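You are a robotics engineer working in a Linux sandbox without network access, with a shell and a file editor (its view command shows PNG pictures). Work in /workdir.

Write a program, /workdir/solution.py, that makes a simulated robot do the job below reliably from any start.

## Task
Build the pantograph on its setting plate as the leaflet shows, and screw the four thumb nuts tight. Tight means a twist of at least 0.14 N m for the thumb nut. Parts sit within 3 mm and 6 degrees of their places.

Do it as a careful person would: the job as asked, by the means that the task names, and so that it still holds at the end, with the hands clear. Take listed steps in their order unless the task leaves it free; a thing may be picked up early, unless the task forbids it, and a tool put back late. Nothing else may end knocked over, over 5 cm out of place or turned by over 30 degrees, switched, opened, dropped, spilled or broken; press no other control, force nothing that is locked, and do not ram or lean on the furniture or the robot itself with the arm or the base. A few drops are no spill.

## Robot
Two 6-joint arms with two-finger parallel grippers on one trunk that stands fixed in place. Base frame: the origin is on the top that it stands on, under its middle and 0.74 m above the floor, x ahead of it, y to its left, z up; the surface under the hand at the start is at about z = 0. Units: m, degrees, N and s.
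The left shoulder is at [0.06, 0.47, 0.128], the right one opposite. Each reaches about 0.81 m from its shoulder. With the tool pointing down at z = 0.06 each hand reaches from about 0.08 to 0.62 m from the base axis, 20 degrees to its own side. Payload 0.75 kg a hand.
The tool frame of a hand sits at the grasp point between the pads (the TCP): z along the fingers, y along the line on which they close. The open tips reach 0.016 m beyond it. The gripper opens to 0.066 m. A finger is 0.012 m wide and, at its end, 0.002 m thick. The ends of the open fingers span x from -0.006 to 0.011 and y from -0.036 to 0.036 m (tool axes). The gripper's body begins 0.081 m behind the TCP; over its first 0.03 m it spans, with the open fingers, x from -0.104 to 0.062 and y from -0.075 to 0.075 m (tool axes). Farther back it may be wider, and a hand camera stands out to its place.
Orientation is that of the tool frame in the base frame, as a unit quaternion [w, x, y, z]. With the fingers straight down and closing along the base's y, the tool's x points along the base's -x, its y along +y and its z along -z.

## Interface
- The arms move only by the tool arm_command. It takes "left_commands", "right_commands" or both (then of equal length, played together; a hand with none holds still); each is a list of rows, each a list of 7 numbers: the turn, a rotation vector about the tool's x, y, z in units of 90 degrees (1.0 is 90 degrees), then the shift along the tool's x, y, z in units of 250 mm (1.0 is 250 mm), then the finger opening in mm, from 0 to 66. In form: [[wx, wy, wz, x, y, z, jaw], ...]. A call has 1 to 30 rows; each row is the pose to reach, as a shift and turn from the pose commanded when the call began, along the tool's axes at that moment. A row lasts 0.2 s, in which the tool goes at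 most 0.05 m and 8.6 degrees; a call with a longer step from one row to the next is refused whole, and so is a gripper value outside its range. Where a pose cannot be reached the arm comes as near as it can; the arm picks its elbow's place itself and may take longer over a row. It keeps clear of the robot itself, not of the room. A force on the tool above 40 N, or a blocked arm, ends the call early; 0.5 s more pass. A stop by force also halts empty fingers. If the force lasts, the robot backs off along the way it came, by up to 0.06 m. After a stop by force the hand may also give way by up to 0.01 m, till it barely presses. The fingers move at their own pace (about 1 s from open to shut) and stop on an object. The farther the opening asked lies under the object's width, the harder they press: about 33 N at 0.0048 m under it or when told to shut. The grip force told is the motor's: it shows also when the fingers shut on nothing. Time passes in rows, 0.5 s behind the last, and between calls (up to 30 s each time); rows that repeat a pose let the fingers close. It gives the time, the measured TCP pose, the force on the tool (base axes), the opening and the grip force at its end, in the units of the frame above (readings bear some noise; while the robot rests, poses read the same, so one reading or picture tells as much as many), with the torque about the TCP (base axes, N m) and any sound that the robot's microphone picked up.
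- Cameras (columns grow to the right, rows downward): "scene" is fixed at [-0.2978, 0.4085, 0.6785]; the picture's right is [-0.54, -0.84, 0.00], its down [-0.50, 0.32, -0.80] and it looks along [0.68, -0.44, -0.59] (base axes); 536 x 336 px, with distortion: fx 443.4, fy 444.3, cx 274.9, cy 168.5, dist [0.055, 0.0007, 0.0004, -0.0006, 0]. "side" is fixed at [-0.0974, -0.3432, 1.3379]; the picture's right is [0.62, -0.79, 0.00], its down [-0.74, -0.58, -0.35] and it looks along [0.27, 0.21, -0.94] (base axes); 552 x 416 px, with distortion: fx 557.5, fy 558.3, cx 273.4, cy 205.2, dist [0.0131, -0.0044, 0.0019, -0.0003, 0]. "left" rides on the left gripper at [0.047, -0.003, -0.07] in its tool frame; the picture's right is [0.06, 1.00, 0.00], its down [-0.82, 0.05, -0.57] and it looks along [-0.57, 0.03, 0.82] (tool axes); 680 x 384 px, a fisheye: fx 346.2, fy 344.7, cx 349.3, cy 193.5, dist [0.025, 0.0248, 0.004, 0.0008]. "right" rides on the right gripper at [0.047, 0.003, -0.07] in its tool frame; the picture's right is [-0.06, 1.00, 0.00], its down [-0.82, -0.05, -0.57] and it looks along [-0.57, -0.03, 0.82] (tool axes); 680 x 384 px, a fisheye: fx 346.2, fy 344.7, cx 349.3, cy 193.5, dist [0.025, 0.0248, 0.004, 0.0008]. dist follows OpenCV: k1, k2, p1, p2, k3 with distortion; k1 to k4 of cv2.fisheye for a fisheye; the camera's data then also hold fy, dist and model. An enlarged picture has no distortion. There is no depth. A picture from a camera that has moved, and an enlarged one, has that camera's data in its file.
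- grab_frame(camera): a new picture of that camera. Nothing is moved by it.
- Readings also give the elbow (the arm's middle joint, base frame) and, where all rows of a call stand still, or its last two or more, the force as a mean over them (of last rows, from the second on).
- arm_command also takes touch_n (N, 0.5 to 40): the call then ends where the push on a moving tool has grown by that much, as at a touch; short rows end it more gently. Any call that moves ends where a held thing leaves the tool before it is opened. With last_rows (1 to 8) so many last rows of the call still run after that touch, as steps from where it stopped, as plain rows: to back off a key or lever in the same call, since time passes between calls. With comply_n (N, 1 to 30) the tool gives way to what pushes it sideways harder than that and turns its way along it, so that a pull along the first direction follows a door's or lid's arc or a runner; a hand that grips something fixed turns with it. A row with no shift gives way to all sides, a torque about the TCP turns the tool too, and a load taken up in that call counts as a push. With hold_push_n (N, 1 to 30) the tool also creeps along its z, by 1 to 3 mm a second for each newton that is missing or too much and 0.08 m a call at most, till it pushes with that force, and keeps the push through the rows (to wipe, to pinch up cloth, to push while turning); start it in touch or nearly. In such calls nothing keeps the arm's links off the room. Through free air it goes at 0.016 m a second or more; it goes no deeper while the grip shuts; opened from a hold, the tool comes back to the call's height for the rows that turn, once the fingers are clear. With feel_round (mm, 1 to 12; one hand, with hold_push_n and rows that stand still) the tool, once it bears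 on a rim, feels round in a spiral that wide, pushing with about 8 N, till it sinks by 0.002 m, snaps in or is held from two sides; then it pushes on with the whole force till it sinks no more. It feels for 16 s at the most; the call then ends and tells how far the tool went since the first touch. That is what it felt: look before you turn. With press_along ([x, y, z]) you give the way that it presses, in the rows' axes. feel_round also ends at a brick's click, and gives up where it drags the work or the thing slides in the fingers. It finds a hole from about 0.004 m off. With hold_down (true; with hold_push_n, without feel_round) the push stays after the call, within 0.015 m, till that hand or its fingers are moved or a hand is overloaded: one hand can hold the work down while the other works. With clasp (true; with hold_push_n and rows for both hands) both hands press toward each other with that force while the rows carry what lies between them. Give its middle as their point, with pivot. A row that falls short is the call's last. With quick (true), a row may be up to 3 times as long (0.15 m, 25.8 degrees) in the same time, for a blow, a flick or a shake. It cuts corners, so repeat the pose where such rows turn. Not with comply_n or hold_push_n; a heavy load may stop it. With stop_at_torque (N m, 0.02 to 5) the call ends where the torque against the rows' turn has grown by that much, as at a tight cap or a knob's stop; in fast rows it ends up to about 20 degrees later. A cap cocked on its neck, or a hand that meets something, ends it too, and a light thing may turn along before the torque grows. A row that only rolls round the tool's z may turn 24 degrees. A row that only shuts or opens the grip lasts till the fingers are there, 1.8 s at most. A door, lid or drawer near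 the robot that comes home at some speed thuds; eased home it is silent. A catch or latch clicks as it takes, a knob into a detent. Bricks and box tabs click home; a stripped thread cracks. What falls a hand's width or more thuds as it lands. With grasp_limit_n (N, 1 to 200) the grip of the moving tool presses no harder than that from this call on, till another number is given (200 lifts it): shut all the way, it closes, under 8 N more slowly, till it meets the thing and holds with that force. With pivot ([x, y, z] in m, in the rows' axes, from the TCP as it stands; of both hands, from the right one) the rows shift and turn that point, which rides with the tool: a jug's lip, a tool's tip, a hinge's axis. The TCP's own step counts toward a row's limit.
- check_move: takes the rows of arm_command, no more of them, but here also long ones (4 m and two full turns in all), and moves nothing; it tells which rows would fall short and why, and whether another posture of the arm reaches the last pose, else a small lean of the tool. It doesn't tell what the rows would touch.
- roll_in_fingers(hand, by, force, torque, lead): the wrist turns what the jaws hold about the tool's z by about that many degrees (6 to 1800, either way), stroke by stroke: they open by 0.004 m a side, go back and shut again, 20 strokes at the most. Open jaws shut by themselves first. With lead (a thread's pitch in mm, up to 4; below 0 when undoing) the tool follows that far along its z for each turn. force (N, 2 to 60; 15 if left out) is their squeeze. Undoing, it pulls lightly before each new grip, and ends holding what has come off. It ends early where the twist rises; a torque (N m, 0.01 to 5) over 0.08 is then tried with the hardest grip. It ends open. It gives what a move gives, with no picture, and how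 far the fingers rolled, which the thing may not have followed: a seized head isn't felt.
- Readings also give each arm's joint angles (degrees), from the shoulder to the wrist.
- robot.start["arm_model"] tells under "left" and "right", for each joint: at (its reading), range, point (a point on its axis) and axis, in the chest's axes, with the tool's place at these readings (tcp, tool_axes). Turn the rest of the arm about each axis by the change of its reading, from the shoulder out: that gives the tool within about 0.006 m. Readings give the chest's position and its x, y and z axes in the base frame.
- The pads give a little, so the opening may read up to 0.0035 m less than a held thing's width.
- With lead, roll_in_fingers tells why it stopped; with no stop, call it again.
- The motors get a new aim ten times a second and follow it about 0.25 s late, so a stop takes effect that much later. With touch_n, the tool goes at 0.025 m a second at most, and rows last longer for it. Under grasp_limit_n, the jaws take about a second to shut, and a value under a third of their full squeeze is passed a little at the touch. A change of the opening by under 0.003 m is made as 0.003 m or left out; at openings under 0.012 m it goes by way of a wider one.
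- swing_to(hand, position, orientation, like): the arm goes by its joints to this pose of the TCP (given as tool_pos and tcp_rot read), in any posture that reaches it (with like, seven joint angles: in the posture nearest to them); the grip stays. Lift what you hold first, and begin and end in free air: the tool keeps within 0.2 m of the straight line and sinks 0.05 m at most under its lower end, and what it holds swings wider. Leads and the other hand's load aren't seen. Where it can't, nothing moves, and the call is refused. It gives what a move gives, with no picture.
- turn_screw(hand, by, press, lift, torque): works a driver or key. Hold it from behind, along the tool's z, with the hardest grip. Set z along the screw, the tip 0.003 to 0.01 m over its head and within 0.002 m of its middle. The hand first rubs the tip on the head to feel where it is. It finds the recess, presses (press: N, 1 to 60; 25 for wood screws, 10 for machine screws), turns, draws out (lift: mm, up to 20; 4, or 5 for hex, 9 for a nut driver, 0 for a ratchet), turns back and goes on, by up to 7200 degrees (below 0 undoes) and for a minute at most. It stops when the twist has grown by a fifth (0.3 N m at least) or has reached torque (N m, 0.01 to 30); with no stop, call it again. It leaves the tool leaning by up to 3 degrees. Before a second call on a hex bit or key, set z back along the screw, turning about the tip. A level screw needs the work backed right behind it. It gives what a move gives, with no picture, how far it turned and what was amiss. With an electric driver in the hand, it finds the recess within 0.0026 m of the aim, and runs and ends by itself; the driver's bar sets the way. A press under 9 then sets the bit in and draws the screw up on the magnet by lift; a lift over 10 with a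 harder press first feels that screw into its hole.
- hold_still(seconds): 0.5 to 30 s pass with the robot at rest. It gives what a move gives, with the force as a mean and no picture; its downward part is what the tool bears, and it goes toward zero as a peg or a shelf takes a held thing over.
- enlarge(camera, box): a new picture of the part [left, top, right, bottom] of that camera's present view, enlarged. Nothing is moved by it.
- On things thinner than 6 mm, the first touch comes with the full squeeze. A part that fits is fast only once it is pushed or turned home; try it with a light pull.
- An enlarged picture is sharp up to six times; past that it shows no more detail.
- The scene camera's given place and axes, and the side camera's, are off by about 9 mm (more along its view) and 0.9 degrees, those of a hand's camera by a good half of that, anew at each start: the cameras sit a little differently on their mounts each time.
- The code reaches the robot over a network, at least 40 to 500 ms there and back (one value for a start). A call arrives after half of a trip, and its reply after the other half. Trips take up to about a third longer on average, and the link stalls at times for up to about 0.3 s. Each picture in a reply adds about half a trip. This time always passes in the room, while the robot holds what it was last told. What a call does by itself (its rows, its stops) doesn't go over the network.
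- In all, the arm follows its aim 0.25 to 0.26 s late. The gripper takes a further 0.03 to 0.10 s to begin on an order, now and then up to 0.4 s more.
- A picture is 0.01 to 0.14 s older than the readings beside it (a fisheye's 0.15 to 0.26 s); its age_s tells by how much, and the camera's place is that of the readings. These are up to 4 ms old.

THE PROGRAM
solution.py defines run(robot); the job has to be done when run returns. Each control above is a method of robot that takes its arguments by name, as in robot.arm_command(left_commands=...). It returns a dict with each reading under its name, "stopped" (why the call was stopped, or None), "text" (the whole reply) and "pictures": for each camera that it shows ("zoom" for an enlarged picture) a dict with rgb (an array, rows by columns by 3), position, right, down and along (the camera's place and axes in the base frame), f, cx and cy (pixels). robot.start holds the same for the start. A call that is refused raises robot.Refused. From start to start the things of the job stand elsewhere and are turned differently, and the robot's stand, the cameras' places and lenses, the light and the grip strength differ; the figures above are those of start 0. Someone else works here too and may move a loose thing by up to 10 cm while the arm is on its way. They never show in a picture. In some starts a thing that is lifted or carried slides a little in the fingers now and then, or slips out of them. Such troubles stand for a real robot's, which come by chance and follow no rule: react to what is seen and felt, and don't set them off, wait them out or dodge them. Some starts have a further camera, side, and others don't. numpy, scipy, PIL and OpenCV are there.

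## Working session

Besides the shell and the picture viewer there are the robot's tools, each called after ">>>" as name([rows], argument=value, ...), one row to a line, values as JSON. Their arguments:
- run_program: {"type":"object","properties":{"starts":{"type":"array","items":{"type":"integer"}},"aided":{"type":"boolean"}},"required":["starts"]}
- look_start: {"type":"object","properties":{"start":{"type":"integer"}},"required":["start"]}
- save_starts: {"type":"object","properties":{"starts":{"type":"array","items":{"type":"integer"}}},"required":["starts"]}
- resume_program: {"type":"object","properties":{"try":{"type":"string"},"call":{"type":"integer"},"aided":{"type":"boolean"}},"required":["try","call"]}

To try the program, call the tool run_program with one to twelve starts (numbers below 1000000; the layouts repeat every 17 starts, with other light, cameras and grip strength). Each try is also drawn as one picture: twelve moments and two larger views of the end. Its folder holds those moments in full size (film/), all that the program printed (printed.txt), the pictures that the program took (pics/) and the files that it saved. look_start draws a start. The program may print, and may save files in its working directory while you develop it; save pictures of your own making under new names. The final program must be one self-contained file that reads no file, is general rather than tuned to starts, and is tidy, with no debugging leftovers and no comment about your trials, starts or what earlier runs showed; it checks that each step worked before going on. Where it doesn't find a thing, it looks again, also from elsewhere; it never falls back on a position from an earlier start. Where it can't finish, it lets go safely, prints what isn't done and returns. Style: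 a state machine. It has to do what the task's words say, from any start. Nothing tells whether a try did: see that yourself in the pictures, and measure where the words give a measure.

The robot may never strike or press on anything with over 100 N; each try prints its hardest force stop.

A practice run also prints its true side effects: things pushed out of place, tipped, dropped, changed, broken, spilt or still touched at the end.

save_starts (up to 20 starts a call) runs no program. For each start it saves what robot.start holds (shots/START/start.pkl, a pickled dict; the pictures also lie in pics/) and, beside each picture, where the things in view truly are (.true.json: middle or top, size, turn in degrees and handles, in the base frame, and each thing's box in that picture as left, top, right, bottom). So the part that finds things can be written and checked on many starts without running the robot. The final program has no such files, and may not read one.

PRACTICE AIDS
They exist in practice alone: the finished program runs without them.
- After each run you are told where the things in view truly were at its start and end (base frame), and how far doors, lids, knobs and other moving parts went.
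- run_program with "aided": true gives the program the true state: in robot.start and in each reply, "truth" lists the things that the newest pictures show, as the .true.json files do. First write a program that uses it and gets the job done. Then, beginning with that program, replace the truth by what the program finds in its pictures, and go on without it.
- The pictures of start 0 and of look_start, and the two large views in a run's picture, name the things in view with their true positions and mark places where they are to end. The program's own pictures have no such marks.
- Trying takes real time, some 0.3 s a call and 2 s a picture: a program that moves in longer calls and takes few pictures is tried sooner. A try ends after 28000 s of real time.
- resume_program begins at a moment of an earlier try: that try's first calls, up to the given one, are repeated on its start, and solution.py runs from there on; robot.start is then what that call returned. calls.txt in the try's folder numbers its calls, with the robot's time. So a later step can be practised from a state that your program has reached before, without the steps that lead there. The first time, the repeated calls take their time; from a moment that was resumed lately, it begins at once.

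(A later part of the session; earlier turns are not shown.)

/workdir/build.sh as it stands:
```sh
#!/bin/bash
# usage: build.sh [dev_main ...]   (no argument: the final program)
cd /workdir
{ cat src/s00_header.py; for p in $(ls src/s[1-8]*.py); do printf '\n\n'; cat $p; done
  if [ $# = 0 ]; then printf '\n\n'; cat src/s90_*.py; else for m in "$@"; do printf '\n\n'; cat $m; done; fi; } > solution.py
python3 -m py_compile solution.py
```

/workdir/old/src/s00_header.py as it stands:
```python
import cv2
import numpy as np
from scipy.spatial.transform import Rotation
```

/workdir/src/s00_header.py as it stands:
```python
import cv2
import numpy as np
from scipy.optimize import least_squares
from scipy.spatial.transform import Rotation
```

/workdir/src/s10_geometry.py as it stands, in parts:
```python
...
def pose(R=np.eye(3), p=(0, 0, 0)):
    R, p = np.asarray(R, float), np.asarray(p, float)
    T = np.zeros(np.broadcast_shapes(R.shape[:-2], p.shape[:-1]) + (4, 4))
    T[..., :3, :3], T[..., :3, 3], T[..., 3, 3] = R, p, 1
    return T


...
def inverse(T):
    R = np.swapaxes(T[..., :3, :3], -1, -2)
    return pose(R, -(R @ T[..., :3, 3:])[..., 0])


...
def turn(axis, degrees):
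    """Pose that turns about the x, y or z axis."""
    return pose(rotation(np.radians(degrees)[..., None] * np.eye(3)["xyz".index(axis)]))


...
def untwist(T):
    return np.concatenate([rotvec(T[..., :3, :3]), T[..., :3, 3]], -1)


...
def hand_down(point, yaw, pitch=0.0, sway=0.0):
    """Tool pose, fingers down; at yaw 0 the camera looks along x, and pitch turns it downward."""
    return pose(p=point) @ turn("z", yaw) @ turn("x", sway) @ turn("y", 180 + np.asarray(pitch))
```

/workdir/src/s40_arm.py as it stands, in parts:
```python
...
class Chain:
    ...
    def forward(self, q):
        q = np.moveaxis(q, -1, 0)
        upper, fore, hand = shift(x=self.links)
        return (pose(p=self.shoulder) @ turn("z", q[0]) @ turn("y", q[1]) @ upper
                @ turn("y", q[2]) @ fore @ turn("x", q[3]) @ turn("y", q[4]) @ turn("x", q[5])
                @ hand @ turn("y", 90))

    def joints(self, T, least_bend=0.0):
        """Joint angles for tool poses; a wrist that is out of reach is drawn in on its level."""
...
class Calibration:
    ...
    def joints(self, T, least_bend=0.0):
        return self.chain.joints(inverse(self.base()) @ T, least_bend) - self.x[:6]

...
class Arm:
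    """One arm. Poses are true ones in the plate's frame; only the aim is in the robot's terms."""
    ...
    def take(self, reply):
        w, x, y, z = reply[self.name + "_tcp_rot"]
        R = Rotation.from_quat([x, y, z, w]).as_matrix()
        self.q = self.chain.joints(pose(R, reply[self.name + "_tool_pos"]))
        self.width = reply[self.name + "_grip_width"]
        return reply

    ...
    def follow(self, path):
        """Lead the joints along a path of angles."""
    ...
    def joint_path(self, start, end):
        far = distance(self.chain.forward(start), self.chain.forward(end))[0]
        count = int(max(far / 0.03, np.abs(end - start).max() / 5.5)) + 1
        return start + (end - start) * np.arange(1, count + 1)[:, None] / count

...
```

```bash
cd /workdir; cat runs/014_start7/printed.txt | cut -c1-230
```

```text
time_s: 2.9
left_tool_pos: [0.3974, 0.2575, 0.2206]
left_tcp_rot: [-0.007, 0.002, 1.0, 0.005]
left_contact_force: [-1.1, 0.8, -0.9]
left_mean force: [-0.83, 0.63, -0.4]
left_torque: [0.04, -0.03, -0.02]
left_grip_width: 0.066
left_grip_force: 0.0
left_joint angles: [32.2, 8.2, 0.0, 81.0, 0.0, 91.7, 32.0]
left_elbow: [0.1459, 0.416, 0.4158]
right_tool_pos: [0.3598, -0.0298, 0.1001]
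right_tcp_rot: [-0.002, -0.001, 1.0, -0.001]
right_contact_force: [-0.2, 0.7, 3.8]
right_mean force: [-0.01, 0.13, 3.07]
right_torque: [-0.24, 0.14, -0.02]
right_grip_width: 0.066
right_grip_force: 0.0
right_joint angles: [55.7, 38.8, 0.0, 55.9, 0.1, 85.5, 55.5]
right_elbow: [0.1921, -0.2758, 0.3249]
right joints allow a turn about the tool's z of: [120.0, -230.0]
chest position: [-0.0, -0.0001, 0.1281]
chest axes: [[1.0, 0.0, 0.0], [0.0, 1.0, 0.0], [0.0, 0.0, 1.0]]
j2 n10 [ 0.  0. -4.  0.  0.  0.] lag [ 0.02  1.07  0.22 -0.02  0.29  0.01] later [ 0.01  0.02 -0.04 -0.    0.02  0.01] F [-9.9, -13.4, -3.8] [55.7, 39.1, 0.0, 52.4, 0.0, 85.3, 55.5]
j2 n10 [0. 0. 0. 0. 0. 0.] lag [ 0.07  1.03 -0.29 -0.09 -0.02  0.06] later [ 0.01 -0.01  0.03 -0.   -0.01  0.01] F [2.0, 2.3, 2.5] [55.7, 39.2, 0.0, 55.8, 0.0, 85.0, 55.5]
j2 n10 [ 0.  0. -4.  0.  0.  0.] lag [ 0.    1.03  0.95 -0.03  0.02 -0.01] later [ 0.01  0.02 -0.04 -0.    0.02  0.01] F [-0.6, -1.3, -0.6] [55.7, 39.1, 0.0, 53.0, 0.0, 85.1, 55.5]
j2 n10 [0. 0. 0. 0. 0. 0.] lag [ 0.04  0.93  0.68 -0.07 -0.31 -0.08] later [ 0.    0.    0.01 -0.   -0.02  0.  ] F [2.8, 5.0, 2.1] [55.7, 39.2, 0.0, 56.6, 0.0, 84.8, 55.5]
j2 n2 [ 0.  0. -4.  0.  0.  0.] lag [-0.09  1.08  0.69  0.05  0.13 -0.22] later [-0.02 -0.07  0.07  0.07 -0.1  -0.02] F [-7.1, -10.0, -3.0] [55.6, 39.1, 0.0, 52.8, 0.1, 85.1, 55.3]
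j2 n2 [0. 0. 0. 0. 0. 0.] lag [-0.1   1.03  0.86  0.06 -0.36 -0.35] later [0. 0. 0. 0. 0. 0.] F [1.3, 2.1, -0.6] [55.6, 39.2, 0.0, 56.9, 0.0, 84.7, 55.2]
j2 n2 [ 0.  0. -4.  0.  0.  0.] lag [-0.09  1.14  1.27  0.04 -0.09 -0.23] later [0. 0. 0. 0. 0. 0.] F [-0.3, 1.0, 0.0] [55.5, 39.1, 0.0, 53.6, 0.1, 84.8, 55.2]
j2 n2 [0. 0. 0. 0. 0. 0.] lag [-0.12  1.13  0.54  0.12 -0.23 -0.26] later [ 0.   -0.03  0.09  0.   -0.06  0.  ] F [4.8, 8.3, 3.1] [55.6, 39.2, 0.0, 56.9, 0.1, 84.7, 55.3]
j1 n10 [ 0. -4.  0.  0.  0.  0.] lag [-0.13  2.76  0.39  0.06  0.15 -0.15] later [ 0.03 -0.19 -0.3   0.01  0.07  0.03] F [9.8, 13.8, 1.3] [55.5, 36.6, 0.0, 56.4, 0.1, 85.1, 55.3]
j1 n10 [0. 0. 0. 0. 0. 0.] lag [-0.08  0.62  0.42 -0.06 -0.15 -0.09] later [ 0.    0.    0.01 -0.   -0.02  0.  ] F [-1.8, -3.4, 1.7] [55.6, 38.7, 0.0, 56.6, 0.0, 84.9, 55.4]
j1 n10 [ 0. -4.  0.  0.  0.  0.] lag [-0.11  2.61  0.38  0.03  0.15 -0.13] later [0. 0. 0. 0. 0. 0.] F [3.8, 4.8, -3.4] [55.5, 36.7, 0.0, 56.6, 0.0, 85.2, 55.4]
j1 n10 [0. 0. 0. 0. 0. 0.] lag [-0.11  0.37  0.5   0.1  -0.   -0.14] later [0. 0. 0. 0. 0. 0.] F [0.1, -0.2, 3.0] [55.6, 38.4, 0.0, 56.7, 0.1, 85.0, 55.4]
j1 n2 [ 0. -4.  0.  0.  0.  0.] lag [-0.09  2.21  0.58 -0.06 -0.13 -0.1 ] later [0. 0. 0. 0. 0. 0.] F [7.4, 11.5, 0.0] [55.5, 36.3, 0.0, 56.7, 0.1, 85.0, 55.4]
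j1 n2 [0. 0. 0. 0. 0. 0.] lag [-0.11  0.53  0.3   0.16  0.34 -0.02] later [ 0.    0.    0.01  0.   -0.02 -0.  ] F [-2.3, -3.0, 1.3] [55.6, 38.5, 0.0, 56.7, 0.2, 85.2, 55.5]
j1 n2 [ 0. -4.  0.  0.  0.  0.] lag [ 0.12  2.38  0.54 -0.01  0.07  0.33] later [-0.06 -0.21  0.18  0.04 -0.23 -0.06] F [8.0, 13.0, 1.2] [55.7, 36.2, 0.0, 56.9, 0.0, 84.9, 55.7]
j1 n2 [0. 0. 0. 0. 0. 0.] lag [ 0.15  0.3   0.74  0.   -0.24  0.25] later [-0.04  0.06 -0.09  0.1   0.09 -0.04] F [-0.6, -0.3, 2.5] [55.8, 38.4, 0.0, 56.9, 0.1, 84.7, 55.8]
j4 n10 [ 0.  0.  0.  0. -4.  0.] lag [ 0.05  0.95  0.43 -0.19  0.23  0.18] later [-0.   -0.    0.    0.   -0.   -0.12] F [-1.5, -3.5, 0.8] [55.7, 39.1, 0.0, 56.5, -0.1, 81.4, 55.6]
j4 n10 [0. 0. 0. 0. 0. 0.] lag [ 0.09  1.07  0.17 -0.13 -0.25  0.09] later [ 0.    0.    0.01 -0.   -0.02  0.  ] F [4.0, 4.7, 1.8] [55.7, 39.1, 0.0, 56.5, -0.1, 84.6, 55.6]
j4 n10 [ 0.  0.  0.  0. -4.  0.] lag [0.04 1.15 0.44 0.13 0.38 0.01] later [0. 0. 0. 0. 0. 0.] F [-2.8, -3.8, -0.3] [55.7, 39.2, 0.0, 56.6, 0.2, 81.3, 55.5]
j4 n10 [0. 0. 0. 0. 0. 0.] lag [ 0.05  1.06  0.52  0.06 -0.05 -0.09] later [0. 0. 0. 0. 0. 0.] F [-3.7, -5.7, -1.3] [55.7, 39.2, 0.0, 56.6, 0.1, 85.0, 55.5]
j4 n2 [ 0.  0.  0.  0. -4.  0.] lag [0.03 1.12 0.44 0.04 0.35 0.01] later [-0.01  0.01 -0.03  0.    0.01 -0.01] F [-5.4, -7.6, 0.5] [55.7, 39.2, 0.0, 56.6, 0.1, 81.4, 55.5]
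j4 n2 [0. 0. 0. 0. 0. 0.] lag [ 0.04  1.14  0.43  0.   -0.77 -0.09] later [ 0.    0.    0.01  0.   -0.02  0.  ] F [4.4, 4.7, 1.5] [55.7, 39.2, 0.0, 56.7, 0.1, 84.2, 55.5]
j4 n2 [ 0.  0.  0.  0. -4.  0.] lag [ 0.01  1.12  0.65  0.14 -0.22 -0.14] later [ 0.01  0.02 -0.04 -0.    0.02  0.01] F [2.5, 2.5, 2.1] [55.7, 39.2, 0.0, 56.9, 0.2, 80.7, 55.4]
j4 n2 [0. 0. 0. 0. 0. 0.] lag [-0.02  1.06  0.62 -0.01 -0.05 -0.15] later [ 0.02  0.02 -0.09 -0.06  0.17  0.03] F [-5.8, -9.1, -1.9] [55.7, 39.2, 0.0, 56.6, 0.0, 85.2, 55.4]
up n10 [ 0.   -0.22 -5.35  0.    5.57 -0.  ] lag [ 0.02  1.36  0.64 -0.14  0.23 -0.1 ] later [0. 0. 0. 0. 0. 0.] F [-5.8, -7.4, -3.8] [55.6, 39.2, 0.0, 51.5, 0.0, 90.7, 55.4]
dn n10 [0. 0. 0. 0. 0. 0.] lag [-0.03  1.06 -0.21  0.03  0.52 -0.16] later [ 0.02  0.07 -0.1  -0.06  0.13  0.02] F [3.1, 4.6, 3.3] [55.7, 39.2, 0.0, 55.9, 0.0, 85.6, 55.4]
up n10 [ 0.   -0.22 -5.35  0.    5.57 -0.  ] lag [-0.02  1.4   0.67 -0.08  0.06 -0.15] later [ 0.   -0.   -0.04 -0.    0.04 -0.  ] F [-7.0, -9.7, -4.4] [55.6, 39.2, 0.0, 51.6, 0.0, 90.5, 55.4]
dn n10 [0. 0. 0. 0. 0. 0.] lag [ 0.01  1.16 -0.35 -0.04  0.66 -0.12] later [ 0.    0.    0.01 -0.   -0.02  0.  ] F [2.9, 4.6, 4.1] [55.7, 39.2, 0.0, 55.9, 0.0, 85.5, 55.4]
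up n10 [ 0.   -0.22 -5.35  0.    5.57 -0.  ] lag [-0.02  1.34  0.82 -0.08 -0.03 -0.15] later [ 0.02  0.1  -0.17 -0.06  0.17  0.02] F [-6.0, -8.8, -5.0] [55.6, 39.2, 0.0, 51.6, 0.0, 90.6, 55.4]
dn n10 [0. 0. 0. 0. 0. 0.] lag [-0.04  1.11 -0.48  0.03  0.74 -0.17] later [ 0.02 -0.03  0.35 -0.06 -0.22  0.03] F [4.2, 5.4, 3.5] [55.7, 39.2, 0.0, 55.9, 0.0, 85.7, 55.4]
up n3 [ 0.   -0.22 -5.35  0.    5.57 -0.  ] lag [-0.02  1.4   0.28 -0.08  0.45 -0.03] later [-0.02 -0.07  0.05  0.06 -0.07 -0.02] F [-5.8, -9.9, -4.0] [55.6, 39.2, 0.0, 51.1, 0.0, 90.9, 55.4]
dn n3 [0. 0. 0. 0. 0. 0.] lag [-0.01  1.15  0.14 -0.04  0.58 -0.13] later [ 0.01 -0.01  0.07  0.   -0.06  0.01] F [2.6, 5.2, 2.7] [55.7, 39.2, 0.0, 56.4, 0.0, 85.5, 55.4]
up n3 [ 0.   -0.22 -5.35  0.    5.57 -0.  ] lag [-0.03  1.35  1.46 -0.02 -0.36 -0.05] later [ 0.   -0.   -0.05 -0.    0.06 -0.  ] F [-3.3, -4.2, -5.0] [55.6, 39.2, 0.0, 52.2, 0.0, 90.3, 55.4]
dn n3 [0. 0. 0. 0. 0. 0.] lag [ 0.01  1.18 -0.22 -0.07  0.34 -0.12] later [ 0.    0.    0.03 -0.   -0.03  0.  ] F [2.1, 4.1, 3.5] [55.7, 39.2, 0.0, 56.0, 0.0, 85.3, 55.4]
up n3 [ 0.   -0.22 -5.35  0.    5.57 -0.  ] lag [ 0.01  1.39  0.56 -0.11  0.02 -0.12] later [ 0.   -0.   -0.07 -0.    0.08 -0.  ] F [-6.0, -8.9, -4.1] [55.6, 39.2, 0.0, 51.4, 0.0, 90.6, 55.4]
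dn n3 [0. 0. 0. 0. 0. 0.] lag [-0.02  1.06 -0.28 -0.    0.44 -0.14] later [ 0.    0.    0.01 -0.   -0.02  0.  ] F [2.4, 4.6, 1.9] [55.7, 39.2, 0.0, 55.7, 0.0, 85.5, 55.4]
```

```bash
cd /workdir; cat > dev/e1.py <<'EOF'
import pickle
np.set_printoptions(precision=2, suppress=True, linewidth=200)
def run(robot):
    a = Arm(robot, 'right'); log = []
    a.follow(a.joint_path(a.q, a.chain.joints(hand_down((0.36, -0.03, 0.10), 0))))
    def go(row, tag, n=4):
        r = a.take(robot.arm_command(right_commands=[list(row) + [65.5]] * n))
        F = np.array(r.get('right_mean force', r['right_contact_force'])); M = np.array(r['right_torque'])
        T = a.chain.forward(a.q); J = np.array([untwist(inverse(pose(p=T[:3, 3])) @ a.chain.forward(a.q + 1e-3 * e) @ inverse(pose(T[:3, :3]))) / np.radians(1e-3) for e in np.eye(6)])
        log.append((tag, row, a.q.copy(), J @ np.r_[M, F]))
    z = np.zeros(6); e = np.eye(6)
    for i in range(8): go(z, 'zero')
    for i in range(12): go(e[5] * (-1) ** i * .02 / 250, 'z.02')
    for i in range(12): go(e[5] * (-1) ** i * .3 / 250, 'z.3')
    for i in range(12): go(e[3] * (-1) ** i * .3 / 250, 'x.3')
    for i in range(12): go(e[5] * (-1) ** i * 1.5 / 250, 'z1.5')
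    for i in range(12): go(e[2] * (-1) ** i * 1. / 90, 'roll1')
    for i in range(24): go((-.56 * e[3] + .83 * e[4]) * .2 / 250, 'r.2')
    q0 = log[0][2]
    for tag in dict.fromkeys(l[0] for l in log):
        print(tag); print(np.array([l[2] - q0 for l in log if l[0] == tag]).T[[0, 1, 2, 4]]); print(np.array([l[3] for l in log if l[0] == tag]).T[[0, 1, 2, 4]])
EOF
./build.sh dev/e1.py
```

```text
(no output)
```

>>> run_program(starts=[7])

```text
start 7: the program ran to its end; ended at 128 s after 93 calls; force stops 0; side effects: none; picture: runs/015_start7/film.png
truly, at the start (base frame, m): long bar middle [0.33, 0.373, 0.035], turned 1.0 degrees; short bar middle [0.332, 0.278, 0.035], turned 1.0 degrees; pencil bar middle [0.319, 0.325, 0.043], turned 1.0 degrees; short bar middle [0.329, 0.421, 0.035], turned 1.0 degrees; joint post middle [0.196, -0.191, 0.028], turned -174.0 degrees; joint post middle [0.327, -0.332, 0.028], turned 170.0 degrees; joint post middle [0.478, -0.335, 0.028], turned 16.0 degrees; joint post middle [0.349, -0.188, 0.028], turned -154.0 degrees; thumb nut middle [0.25, -0.333, 0.015], turned 105.0 degrees; thumb nut middle [0.138, -0.23, 0.006], turned -76.0 degrees; thumb nut middle [0.369, -0.34, 0.015], turned -126.0 degrees; thumb nut middle [0.408, -0.158, 0.015], turned -178.0 degrees; setting plate middle [0.336, 0.043, 0.026], turned -89.0 degrees; pantograph board middle [0.336, 0.043, 0.016], turned -89.0 degrees; pantograph leaflet middle [0.611, 0.07, 0.133], turned -87.0 degrees
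truly, at the end (base frame, m): long bar middle [0.33, 0.373, 0.035], turned 1.0 degrees; short bar middle [0.332, 0.278, 0.035], turned 1.0 degrees; pencil bar middle [0.319, 0.325, 0.043], turned 1.0 degrees; short bar middle [0.329, 0.421, 0.035], turned 1.0 degrees; joint post middle [0.196, -0.191, 0.028], turned -174.0 degrees; joint post middle [0.327, -0.332, 0.028], turned 170.0 degrees; joint post middle [0.478, -0.335, 0.028], turned 16.0 degrees; joint post middle [0.349, -0.188, 0.028], turned -154.0 degrees; thumb nut middle [0.25, -0.333, 0.015], turned 105.0 degrees; thumb nut middle [0.138, -0.23, 0.006], turned -76.0 degrees; thumb nut middle [0.369, -0.34, 0.015], turned -126.0 degrees; thumb nut middle [0.408, -0.158, 0.015], turned -178.0 degrees; setting plate middle [0.336, 0.043, 0.026], turned -89.0 degrees; pantograph board middle [0.336, 0.043, 0.016], turned -89.0 degrees; pantograph leaflet middle [0.611, 0.07, 0.133], turned -87.0 degrees
   0.44  0.29 -1.78 -0.71]
 [ 0.2   0.12  0.13 -0.25  0.12  0.11  0.88  1.06  0.59  0.59 -0.73  0.03]]
z1.5
[[-0.    0.02  0.02  0.02  0.02  0.02  0.02  0.02  0.02  0.02  0.02  0.02]
 [ 0.08  0.15  0.15  0.15  0.15  0.15  0.15  0.15  0.15  0.15  0.15  0.15]
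 [ 1.19  0.95  0.95  0.95  0.95  0.95  0.95  0.95  0.95  0.95  0.95  0.95]
 [-0.85 -0.59 -0.59 -0.59 -0.59 -0.59 -0.59 -0.59 -0.59 -0.59 -0.59 -0.59]]
[[ 0.14  0.04 -0.    0.04  0.06  0.02  0.08  0.2  -0.1  -0.04 -0.13  0.1 ]
 [-1.46  1.3  -0.33  0.82  0.29  1.11  0.46  0.83  0.27  0.92  0.37  0.96]
 [-1.84  3.    0.78  2.41  1.66  2.6   1.76  2.42  1.57  2.51  1.65  2.44]
 [-0.79  2.05  1.07  1.74  1.45  1.78  1.46  1.77  1.38  1.79  1.39  1.71]]
roll1
[[ 0.03  0.03  0.03 -0.01  0.05  0.02  0.05  0.05  0.02 -0.01 -0.01  0.05]
 [ 0.    0.    0.   -0.04  0.02 -0.07  0.02  0.02 -0.07 -0.01 -0.01  0.02]
 [ 1.21  1.21  1.21  1.15  1.    1.16  1.    1.    1.16  1.05  1.05  1.  ]
 [-0.86 -0.86 -0.86 -0.79 -0.67 -0.84 -0.67 -0.67 -0.84 -0.73 -0.73 -0.67]]
[[ 0.1   0.06  0.06  0.01 -0.18 -0.05  0.1   0.11 -0.04  0.02  0.05 -0.01]
 [ 1.32  0.72  1.26  1.42  0.64 -0.56  0.73 -1.25 -1.45 -1.62 -0.11  0.6 ]
 [ 3.22  2.35  3.12  3.74  1.93 -0.23  2.31 -1.62 -1.93 -2.01  0.68  2.18]
 [ 2.19  1.8   2.12  2.68  1.39  0.2   1.76 -0.71 -0.9  -0.88  0.74  1.7 ]]
r.2
[[ 0.05  0.05  0.05  0.05  0.05  0.05  0.06  0.06  0.06  0.06  0.06  0.06  0.01  0.05  0.05  0.05  0.05  0.04  0.04  0.04  0.05  0.05  0.05  0.05]
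 [ 0.02  0.02  0.02  0.02  0.02  0.33  0.29  0.29  0.29  0.29  0.48  0.48  0.45  0.76  0.76  0.76  0.76  0.73  0.83  0.83  0.98  0.98  0.98  0.98]
 [ 1.    1.    1.    1.    1.    0.49  0.51  0.51  0.51  0.51  0.18  0.18  0.16 -0.48 -0.48 -0.48 -0.48 -0.31 -0.45 -0.45 -0.66 -0.66 -0.66 -0.66]
 [-0.67 -0.67 -0.67 -0.67 -0.67 -0.47 -0.45 -0.45 -0.45 -0.45 -0.31 -0.31 -0.26  0.07  0.07  0.07  0.07 -0.07 -0.03 -0.03  0.03  0.03  0.03  0.03]]
[[ 0.06 -0.16 -0.28  0.   -0.06 -0.15 -0.08  0.06  0.03  0.08  0.01  0.06 -0.01  0.15  0.15 -0.18 -0.13  0.06 -0.04  0.16 -0.1   0.   -0.04 -0.  ]
 [ 0.58  0.64  0.72  0.74  0.46  0.99  1.55  0.9   0.92  0.83  1.17  0.95  1.69  1.51  0.41  0.26  0.2   1.    1.56  1.72  1.63  1.61  1.53  1.64]
 [ 2.29  2.36  2.31  2.34  2.2   2.96  3.68  2.67  2.62  2.58  3.11  2.8   3.92  3.88  1.75  1.77  1.92  3.12  3.91  4.06  3.96  3.99  3.92  3.99]
 [ 1.85  1.87  1.78  1.79  1.79  2.2   2.52  2.01  1.95  1.97  2.22  2.06  2.67  2.77  1.56  1.6   1.77  2.44  2.8   2.87  2.79  2.82  2.8   2.79]]
```

```bash
cd /workdir; head -45 runs/015_start7/printed.txt | cut -c1-230
```

```text
zero
[[0. 0. 0. 0. 0. 0. 0. 0.]
 [0. 0. 0. 0. 0. 0. 0. 0.]
 [0. 0. 0. 0. 0. 0. 0. 0.]
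 [0. 0. 0. 0. 0. 0. 0. 0.]]
[[-0.    0.09  0.11 -0.05  0.    0.02 -0.02  0.  ]
 [-1.28 -1.32 -1.28 -1.34 -1.46 -1.42 -1.23 -1.38]
 [-0.5  -0.52 -0.46 -0.53 -0.58 -0.56 -0.46 -0.49]
 [ 0.37  0.39  0.41  0.37  0.39  0.39  0.38  0.45]]
z.02
[[ 0.    0.    0.    0.    0.    0.    0.    0.    0.    0.    0.    0.  ]
 [ 0.    0.    0.    0.    0.    0.    0.    0.    0.    0.    0.    0.  ]
 [ 0.    0.    0.    0.    0.    0.    0.    0.    0.02  0.02  0.02  0.02]
 [ 0.    0.    0.    0.    0.    0.    0.    0.   -0.02 -0.02 -0.02 -0.02]]
[[ 0.07 -0.03  0.04 -0.    0.05 -0.09  0.   -0.04  0.01  0.15  0.15 -0.05]
 [-1.3  -1.37 -1.44 -1.4  -1.4  -1.27 -1.36 -1.34 -1.43 -1.26 -1.35 -1.28]
 [-0.46 -0.6  -0.56 -0.49 -0.56 -0.47 -0.55 -0.54 -0.6  -0.5  -0.52 -0.48]
 [ 0.42  0.33  0.4   0.44  0.39  0.41  0.35  0.36  0.37  0.35  0.38  0.38]]
z.3
[[ 0.02  0.02  0.02  0.02  0.02  0.03  0.03  0.03  0.03  0.03  0.03  0.03]
 [-0.02 -0.02 -0.01 -0.01 -0.01  0.03  0.03  0.03  0.03  0.03  0.03  0.03]
 [ 0.11  0.11  0.51  0.51  0.51  0.83  0.83  0.83  0.83  0.83  0.83  0.83]
 [-0.25 -0.25 -0.41 -0.41 -0.41 -0.61 -0.61 -0.61 -0.61 -0.61 -0.61 -0.61]]
[[ 0.07  0.15  0.05  0.21 -0.03  0.13  0.   -0.04  0.02  0.05  0.03 -0.06]
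 [-1.73 -1.82 -1.65 -1.69 -1.84 -1.61 -1.53 -1.79 -1.66 -1.06 -0.07  0.13]
 [-1.16 -1.33 -1.53 -1.63 -1.69 -1.7  -1.85 -2.   -1.91 -0.92  1.25  1.73]
 [-0.05 -0.13 -0.39 -0.48 -0.45 -0.57 -0.77 -0.8  -0.78 -0.19  1.2   1.56]]
x.3
[[ 0.03  0.03  0.03  0.03  0.03  0.03  0.03  0.03  0.03  0.03  0.01  0.01]
 [ 0.03  0.03  0.03  0.03  0.03  0.03  0.03  0.03  0.03  0.03  0.1   0.1 ]
 [ 0.83  0.83  0.83  0.83  0.83  0.83  0.83  0.83  0.83  0.83  0.77  0.77]
 [-0.61 -0.61 -0.61 -0.61 -0.61 -0.61 -0.61 -0.61 -0.61 -0.61 -0.47 -0.47]]
[[ 0.26 -0.03 -0.04  0.08  0.05  0.01 -0.17  0.04 -0.04 -0.07 -0.05  0.05]
 [-0.4  -0.36 -0.45 -1.24 -0.56 -0.45 -0.03  0.18 -0.28 -0.49 -1.46 -1.08]
 [ 0.01 -0.06 -0.1  -1.06 -0.19 -0.12  0.99  1.3   0.44  0.29 -1.78 -0.71]
 [ 0.2   0.12  0.13 -0.25  0.12  0.11  0.88  1.06  0.59  0.59 -0.73  0.03]]
z1.5
[[-0.    0.02  0.02  0.02  0.02  0.02  0.02  0.02  0.02  0.02  0.02  0.02]
 [ 0.08  0.15  0.15  0.15  0.15  0.15  0.15  0.15  0.15  0.15  0.15  0.15]
 [ 1.19  0.95  0.95  0.95  0.95  0.95  0.95  0.95  0.95  0.95  0.95  0.95]
 [-0.85 -0.59 -0.59 -0.59 -0.59 -0.59 -0.59 -0.59 -0.59 -0.59 -0.59 -0.59]]
[[ 0.14  0.04 -0.    0.04  0.06  0.02  0.08  0.2  -0.1  -0.04 -0.13  0.1 ]
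 [-1.46  1.3  -0.33  0.82  0.29  1.11  0.46  0.83  0.27  0.92  0.37  0.96]
 [-1.84  3.    0.78  2.41  1.66  2.6   1.76  2.42  1.57  2.51  1.65  2.44]
 [-0.79  2.05  1.07  1.74  1.45  1.78  1.46  1.77  1.38  1.79  1.39  1.71]]
```

```bash
cd /workdir; cat > dev/e1.py <<'EOF'
import pickle
np.set_printoptions(precision=1, suppress=True, linewidth=250)
def run(robot):
    a = Arm(robot, 'right'); log = []
    a.follow(a.joint_path(a.q, a.chain.joints(hand_down((0.36, -0.03, 0.10), 0))))
    R = turn('z', -a.q[0])[:3, :3]
    def go(row, tag, wig=0):
        rows = [list(row + s * wig / 90 * e[2]) + [65.5] for s in ((1, -1, 1, 0) if wig else (0, 0))]
        r = a.take(robot.arm_command(right_commands=rows))
        log.append((tag, a.q.copy(), np.r_[R @ r['right_tool_pos'] * 1e3, a.q[[1, 2, 4]].sum() * 10], np.array(r['right_joint angles'])[[1, 3, 5]]))
    z = np.zeros(6); e = np.eye(6); rad = (-.56 * e[3] + .83 * e[4]) / 250; tan = (.83 * e[3] + .56 * e[4]) / 250
    go(z, 'w')
    for i in range(10): go(z, 'w', 3)
    for i in range(24): go(e[5] * .5 / 250, 'z.5')
    for i in range(24): go(e[5] * .5 / 250, 'z.5 w', 3)
    for i in range(24): go(-rad * .25, 'r-.25 w', 3)
    for i in range(24): go(-rad * .25, 'r-.25')
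    for i in range(16): go(tan * .25, 't.25 w', 3)
    for i in range(16): go(tan * .25, 't.25')
    f = open('out.txt', 'w')
    for tag in dict.fromkeys(l[0] for l in log):
        print(tag, file=f); print(np.array([np.r_[l[2] - log[0][2], l[3] - log[0][3]] for l in log if l[0] == tag]).T, file=f)
    print(robot.check_move(right_commands=[[0, 0, 0, -1.5, 2, 0, 65.5]])['text'])
EOF
./build.sh dev/e1.py
```

```text
(no output)
```

>>> run_program(starts=[7])

```text
start 7: the program ran to its end; ended at 167 s after 141 calls; force stops 0; side effects: none; picture: runs/016_start7/film.png
truly, at the start (base frame, m): long bar middle [0.33, 0.373, 0.035], turned 1.0 degrees; short bar middle [0.332, 0.278, 0.035], turned 1.0 degrees; pencil bar middle [0.319, 0.325, 0.043], turned 1.0 degrees; short bar middle [0.329, 0.421, 0.035], turned 1.0 degrees; joint post middle [0.196, -0.191, 0.028], turned -174.0 degrees; joint post middle [0.327, -0.332, 0.028], turned 170.0 degrees; joint post middle [0.478, -0.335, 0.028], turned 16.0 degrees; joint post middle [0.349, -0.188, 0.028], turned -154.0 degrees; thumb nut middle [0.25, -0.333, 0.015], turned 105.0 degrees; thumb nut middle [0.138, -0.23, 0.006], turned -76.0 degrees; thumb nut middle [0.369, -0.34, 0.015], turned -126.0 degrees; thumb nut middle [0.408, -0.158, 0.015], turned -178.0 degrees; setting plate middle [0.336, 0.043, 0.026], turned -89.0 degrees; pantograph board middle [0.336, 0.043, 0.016], turned -89.0 degrees; pantograph leaflet middle [0.611, 0.07, 0.133], turned -87.0 degrees
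truly, at the end (base frame, m): long bar middle [0.33, 0.373, 0.035], turned 1.0 degrees; short bar middle [0.332, 0.278, 0.035], turned 1.0 degrees; pencil bar middle [0.319, 0.325, 0.043], turned 1.0 degrees; short bar middle [0.329, 0.421, 0.035], turned 1.0 degrees; joint post middle [0.196, -0.191, 0.028], turned -174.0 degrees; joint post middle [0.327, -0.332, 0.028], turned 170.0 degrees; joint post middle [0.478, -0.335, 0.028], turned 16.0 degrees; joint post middle [0.349, -0.188, 0.028], turned -154.0 degrees; thumb nut middle [0.25, -0.333, 0.015], turned 105.0 degrees; thumb nut middle [0.138, -0.23, 0.006], turned -76.0 degrees; thumb nut middle [0.369, -0.34, 0.015], turned -126.0 degrees; thumb nut middle [0.408, -0.158, 0.015], turned -178.0 degrees; setting plate middle [0.336, 0.043, 0.026], turned -89.0 degrees; pantograph board middle [0.336, 0.043, 0.016], turned -89.0 degrees; pantograph leaflet middle [0.611, 0.07, 0.133], turned -87.0 degrees
right hand would fall short: row 1 (row 1: the arm is stretched; short by 0.559 m and 0.0 degrees; no clear posture reaches the last pose from here)
```

```bash
cd /workdir; cat runs/016_start7/out.txt | cut -c1-250
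```

```text
w
[[ 0.  -0.9 -0.9 -2.6 -2.1 -1.5 -2.  -2.2 -1.7 -2.1 -1.7]
 [ 0.  -0.3 -0.3  0.1 -1.  -0.7 -0.9 -1.  -0.3 -0.6 -1. ]
 [ 0.  -5.8 -5.9 -7.9 -6.5 -6.8 -6.4 -7.1 -6.3 -6.2 -4.5]
 [ 0.   1.9  2.8  7.   6.3  3.5  5.4  6.3  4.1  6.   5.4]
 [ 0.   0.2  0.2  0.2  0.2  0.2  0.2  0.2  0.2  0.2  0.2]
 [ 0.   0.8  0.8  1.2  1.   1.   0.9  1.1  0.9  0.9  0.6]
 [ 0.  -0.6 -0.6 -0.7 -0.4 -0.7 -0.5 -0.6 -0.5 -0.3 -0.2]]
z.5
[[ -1.7  -1.7  -1.5  -0.9  -1.2  -1.2  -1.2  -1.2  -1.1  -1.1  -0.2  -0.2   0.2   0.2  -1.   -1.9  -1.7  -1.7  -1.3  -1.3  -1.3  -1.1  -1.1  -1. ]
 [ -1.   -1.   -1.   -1.   -1.1  -1.1  -1.1  -1.1  -1.1  -1.1  -1.2  -1.2  -1.1  -1.1  -1.   -1.1  -1.   -1.   -1.   -1.   -1.   -1.2  -1.2  -1.2]
 [ -4.4  -4.4  -4.4  -4.5  -6.   -6.   -6.   -6.   -6.   -6.   -6.8  -6.8  -7.4  -7.4 -11.1 -14.3 -14.3 -14.3 -14.4 -14.4 -14.4 -14.7 -14.7 -14.8]
 [  5.4   4.7   3.8   2.8   3.8   3.8   3.8   3.8   2.8   2.8   1.2   1.2   0.6   0.6   2.8   4.4   3.8   3.8   2.8   2.8   2.8   1.2   1.2   1.2]
 [  0.2   0.2   0.2   0.2   0.2   0.2   0.2   0.2   0.2   0.2   0.3   0.3   0.3   0.3   0.3   0.3   0.3   0.3   0.3   0.3   0.3   0.3   0.3   0.3]
 [  0.6   0.6   0.6   0.6   0.8   0.8   0.8   0.8   0.8   0.8   0.8   0.8   0.9   0.9   1.6   2.2   2.2   2.2   2.3   2.3   2.3   2.3   2.3   2.4]
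 [ -0.2  -0.2  -0.2  -0.3  -0.6  -0.6  -0.6  -0.6  -0.7  -0.7  -0.9  -0.9  -1.1  -1.1  -1.6  -2.1  -2.1  -2.1  -2.2  -2.2  -2.2  -2.4  -2.4  -2.5]]
z.5 w
[[ -1.7  -1.7  -1.2  -0.6  -1.5  -1.1  -1.5  -1.8  -1.8  -1.8  -1.8  -1.9  -1.9  -1.9  -1.8  -1.2  -1.9  -1.7  -1.1  -0.9  -1.3  -1.4  -2.   -2. ]
 [ -0.5  -0.5  -0.8  -0.9  -1.5  -1.5  -1.2  -1.   -1.   -1.   -1.   -1.1  -1.1  -1.1  -1.   -0.7  -1.1  -1.   -1.2  -0.7  -1.   -0.6  -0.9  -0.9]
 [-16.7 -16.7 -16.4 -16.8 -19.5 -19.5 -19.9 -21.7 -21.7 -21.7 -21.7 -22.8 -22.8 -22.8 -22.8 -24.  -25.  -25.1 -25.1 -26.4 -26.7 -26.9 -27.6 -28.8]
 [  2.5   2.5   1.9  -0.6   1.2   0.3   0.9   1.9   1.9   1.9   2.5   0.9   0.9   0.9   0.9  -0.    1.9   1.9   0.3  -0.    0.9  -0.    2.5   3.5]
 [  0.3   0.3   0.3   0.3   0.3   0.3   0.4   0.4   0.4   0.4   0.4   0.4   0.4   0.4   0.4   0.4   0.6   0.6   0.6   0.6   0.6   0.6   0.7   0.8]
 [  2.7   2.7   2.7   2.7   3.2   3.2   3.2   3.6   3.6   3.6   3.6   3.7   3.8   3.8   3.8   3.9   3.9   3.9   3.9   4.1   4.1   4.2   4.2   4.2]
 [ -2.6  -2.6  -2.8  -3.   -3.3  -3.4  -3.4  -3.6  -3.6  -3.6  -3.6  -3.9  -3.9  -3.9  -3.9  -4.3  -4.1  -4.1  -4.3  -4.6  -4.5  -4.7  -4.5  -4.5]]
r-.25 w
[[ -1.9  -1.9  -1.6  -2.   -2.9  -3.5  -4.   -4.4  -5.4  -4.7  -4.   -4.7  -5.4  -5.9  -5.7  -5.7  -6.2  -6.5  -7.3  -7.5  -7.5  -7.5  -7.5  -8. ]
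 [ -0.9  -0.9  -0.8  -0.8  -1.3  -1.5  -1.1  -1.7  -1.8  -1.5  -1.9  -1.9  -1.6  -1.1  -1.9  -1.9  -1.2  -0.9  -1.5  -1.5  -1.5  -1.5  -1.5  -1.2]
 [-28.8 -28.8 -29.3 -29.6 -31.2 -31.8 -34.4 -35.3 -34.9 -32.7 -32.6 -35.3 -35.8 -35.9 -35.8 -35.8 -36.  -38.  -38.4 -38.4 -38.4 -38.4 -38.4 -40.4]
 [  3.5   3.5   1.9   1.9   4.4   6.3   7.    7.    9.5  10.2   7.9   7.9   9.5  11.5  10.5  10.5  10.8  11.4  13.3  14.3  13.3  14.3  14.3  14.9]
 [  0.8   0.8   0.8   0.8   0.8   0.8   0.8   0.8   0.8   0.8   0.8   0.8   0.8   0.8   0.8   0.8   0.8   0.8   0.8   0.8   0.8   0.8   0.8   0.8]
 [  4.2   4.2   4.3   4.3   4.7   4.8   5.3   5.4   5.4   4.9   4.9   5.5   5.6   5.6   5.6   5.6   5.6   6.    6.1   6.1   6.1   6.1   6.1   6.4]
 [ -4.5  -4.5  -4.7  -4.8  -4.9  -4.9  -5.3  -5.4  -5.   -4.7  -4.8  -5.4  -5.3  -5.2  -5.2  -5.2  -5.1  -5.5  -5.4  -5.4  -5.4  -5.4  -5.4  -5.6]]
r-.25
[[ -8.   -8.   -8.   -8.9  -9.1  -9.1  -9.1 -10.1 -10.1 -10.1 -10.4 -10.6 -10.9 -10.9 -10.9 -10.9 -12.1 -12.7 -12.7 -12.7 -12.7 -12.7 -13.4 -13.4]
 [ -1.2  -1.2  -1.2  -1.5  -1.5  -1.5  -1.5  -1.4  -1.4  -1.4  -1.3  -1.3  -1.3  -1.3  -1.3  -1.3  -1.5  -1.4  -1.4  -1.4  -1.4  -1.4  -1.4  -1.4]
 [-40.4 -40.4 -40.4 -40.7 -40.8 -40.8 -40.8 -41.  -41.  -41.  -40.1 -40.3 -40.6 -40.6 -40.6 -40.6 -40.7 -40.7 -40.7 -40.7 -40.7 -40.7 -40.2 -40.2]
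 [ 14.9  14.9  14.9  15.2  15.9  15.9  15.9  16.8  16.8  16.8  16.8  16.8  16.8  16.8  16.8  16.8  16.8  16.8  16.8  16.8  16.8  16.8  15.2  15.2]
 [  0.8   0.8   0.8   0.7   0.7   0.7   0.7   0.5   0.5   0.5   0.4   0.4   0.3   0.3   0.3   0.3   0.1  -0.1  -0.1  -0.1  -0.1  -0.1  -0.3  -0.3]
 [  6.4   6.4   6.4   6.6   6.6   6.6   6.6   7.    7.    7.    7.1   7.2   7.4   7.4   7.4   7.4   7.9   8.2   8.2   8.2   8.2   8.2   8.4   8.4]
 [ -5.6  -5.6  -5.6  -5.6  -5.6  -5.6  -5.6  -5.8  -5.8  -5.8  -5.8  -5.8  -5.9  -5.9  -5.9  -5.9  -6.2  -6.3  -6.3  -6.3  -6.3  -6.3  -6.4  -6.4]]
t.25 w
[[-13.4 -13.4 -13.4 -13.4 -13.4 -13.4 -13.4 -13.4 -13.4 -13.8 -13.4 -13.4 -13.6 -13.5 -13.7 -14.1]
 [ -1.4  -1.4  -1.4  -1.4  -1.4  -1.4  -1.4  -1.4  -1.4  -1.1  -0.6  -0.6  -0.5  -0.5   0.6   0.7]
 [-40.2 -40.2 -40.2 -40.1 -40.1 -40.1 -40.1 -40.1 -40.1 -40.5 -40.2 -40.2 -40.2 -40.2 -40.2 -40.1]
 [ 15.2  15.9  15.9  15.9  15.9  15.9  15.2  15.2  15.9  16.8  14.3  14.3  14.3  14.3  14.3  15.9]
 [ -0.3  -0.3  -0.3  -0.3  -0.3  -0.3  -0.3  -0.3  -0.3  -0.3  -0.5  -0.5  -0.5  -0.5  -0.5  -0.5]
 [  8.4   8.4   8.4   8.4   8.4   8.4   8.4   8.4   8.4   8.5   8.8   8.8   8.8   8.8   8.8   8.8]
 [ -6.4  -6.4  -6.4  -6.4  -6.4  -6.4  -6.4  -6.4  -6.4  -6.4  -6.8  -6.8  -6.8  -6.8  -6.8  -6.6]]
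t.25
[[-14.1 -14.1 -14.1 -14.2 -14.2 -14.2 -14.2 -14.2 -14.2 -14.2 -14.2 -14.2 -14.7 -14.7 -14.7 -14.7]
 [  0.7   0.7   0.7   1.5   1.5   1.5   1.5   1.5   1.5   1.5   1.9   1.9   2.3   2.3   2.3   2.3]
 [-40.1 -40.1 -40.1 -40.1 -40.1 -40.1 -40.1 -40.1 -40.1 -40.1 -39.8 -39.8 -40.2 -40.2 -40.2 -40.1]
 [ 15.9  15.9  15.9  15.9  15.9  15.9  15.9  15.9  15.9  15.9  15.9  15.9  16.8  16.8  16.8  16.8]
 [ -0.5  -0.5  -0.5  -0.5  -0.5  -0.5  -0.5  -0.5  -0.5  -0.5  -0.6  -0.6  -0.6  -0.6  -0.6  -0.6]
 [  8.8   8.8   8.8   8.8   8.8   8.8   8.8   8.8   8.8   8.8   8.8   8.8   8.9   8.9   8.9   8.9]
 [ -6.6  -6.6  -6.6  -6.6  -6.6  -6.6  -6.6  -6.6  -6.6  -6.6  -6.6  -6.6  -6.6  -6.6  -6.6  -6.6]]
```

```bash
cd /workdir; cat > dev/e1.py <<'EOF'
import pickle
np.set_printoptions(precision=2, suppress=True, linewidth=250)
def run(robot):
    a = Arm(robot, 'right'); log = []
    at = np.array(robot.start['arm_model']['right']['at']); off = np.delete(at, 2) - a.q
    f = open('out.txt', 'w')
    def go(q, tag):
        T = a.chain.forward(q); x, y, z, w = Rotation.from_matrix(T[:3, :3]).as_quat()
        try: r = a.take(robot.swing_to(hand='right', position=T[:3, 3].tolist(), orientation=[w, x, y, z], like=np.insert(q + off, 2, 0).tolist()))
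        except robot.Refused as e: print(tag, 'refused', e, file=f); return
        if not log: print(r['text'], file=f)
        log.append((tag, a.q - q, np.r_[R @ (a.chain.forward(a.q) - T0)[:3, 3] * 1e3], r['time_s'], r['right_contact_force']))
    T0 = hand_down((0.36, -0.03, 0.10), 0); q0 = a.chain.joints(T0); R = turn('z', -q0[0])[:3, :3]
    Q = lambda r, t, z: a.chain.joints(pose(p=R.T @ np.array([r, t, z]) * 1e-3) @ T0)
    for i in range(3): go(q0, 'first')
    for i in range(8): go(Q(0, 0, 30), 'up'); go(q0, 'down')
    for i in range(24): go(Q(0, 0, -.5 * i), 'z.5')
    for i in range(24): go(Q(-.25 * i, 0, -11.5), 'r.25')
    for i in range(16): go(Q(-5.75, .25 * i, -11.5), 't.25')
    for z in (-30, -40, -50, -55): go(Q(0, 0, z), 'low')
    for tag in dict.fromkeys(l[0] for l in log):
        print(tag, file=f); print(np.array([np.r_[l[1][:5], l[2], l[3], l[4][1]] for l in log if l[0] == tag]).T, file=f)
EOF
./build.sh dev/e1.py
```

```text
(no output)
```

>>> run_program(starts=[7])

```text
start 7: the program ran to its end; ended at 69 s after 87 calls; force stops 0; side effects: none; picture: runs/017_start7/film.png
truly, at the start (base frame, m): long bar middle [0.33, 0.373, 0.035], turned 1.0 degrees; short bar middle [0.332, 0.278, 0.035], turned 1.0 degrees; pencil bar middle [0.319, 0.325, 0.043], turned 1.0 degrees; short bar middle [0.329, 0.421, 0.035], turned 1.0 degrees; joint post middle [0.196, -0.191, 0.028], turned -174.0 degrees; joint post middle [0.327, -0.332, 0.028], turned 170.0 degrees; joint post middle [0.478, -0.335, 0.028], turned 16.0 degrees; joint post middle [0.349, -0.188, 0.028], turned -154.0 degrees; thumb nut middle [0.25, -0.333, 0.015], turned 105.0 degrees; thumb nut middle [0.138, -0.23, 0.006], turned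 -76.0 degrees; thumb nut middle [0.369, -0.34, 0.015], turned -126.0 degrees; thumb nut middle [0.408, -0.158, 0.015], turned -178.0 degrees; setting plate middle [0.336, 0.043, 0.026], turned -89.0 degrees; pantograph board middle [0.336, 0.043, 0.016], turned -89.0 degrees; pantograph leaflet middle [0.611, 0.07, 0.133], turned -87.0 degrees
truly, at the end (base frame, m): long bar middle [0.33, 0.373, 0.035], turned 1.0 degrees; short bar middle [0.332, 0.278, 0.035], turned 1.0 degrees; pencil bar middle [0.319, 0.325, 0.043], turned 1.0 degrees; short bar middle [0.329, 0.421, 0.035], turned 1.0 degrees; joint post middle [0.196, -0.191, 0.028], turned -174.0 degrees; joint post middle [0.327, -0.332, 0.028], turned 170.0 degrees; joint post middle [0.478, -0.335, 0.028], turned 16.0 degrees; joint post middle [0.349, -0.188, 0.028], turned -154.0 degrees; thumb nut middle [0.25, -0.333, 0.015], turned 105.0 degrees; thumb nut middle [0.138, -0.23, 0.006], turned -76.0 degrees; thumb nut middle [0.369, -0.34, 0.015], turned -126.0 degrees; thumb nut middle [0.408, -0.158, 0.015], turned -178.0 degrees; setting plate middle [0.336, 0.043, 0.026], turned -89.0 degrees; pantograph board middle [0.336, 0.043, 0.016], turned -89.0 degrees; pantograph leaflet middle [0.611, 0.07, 0.133], turned -87.0 degrees
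```

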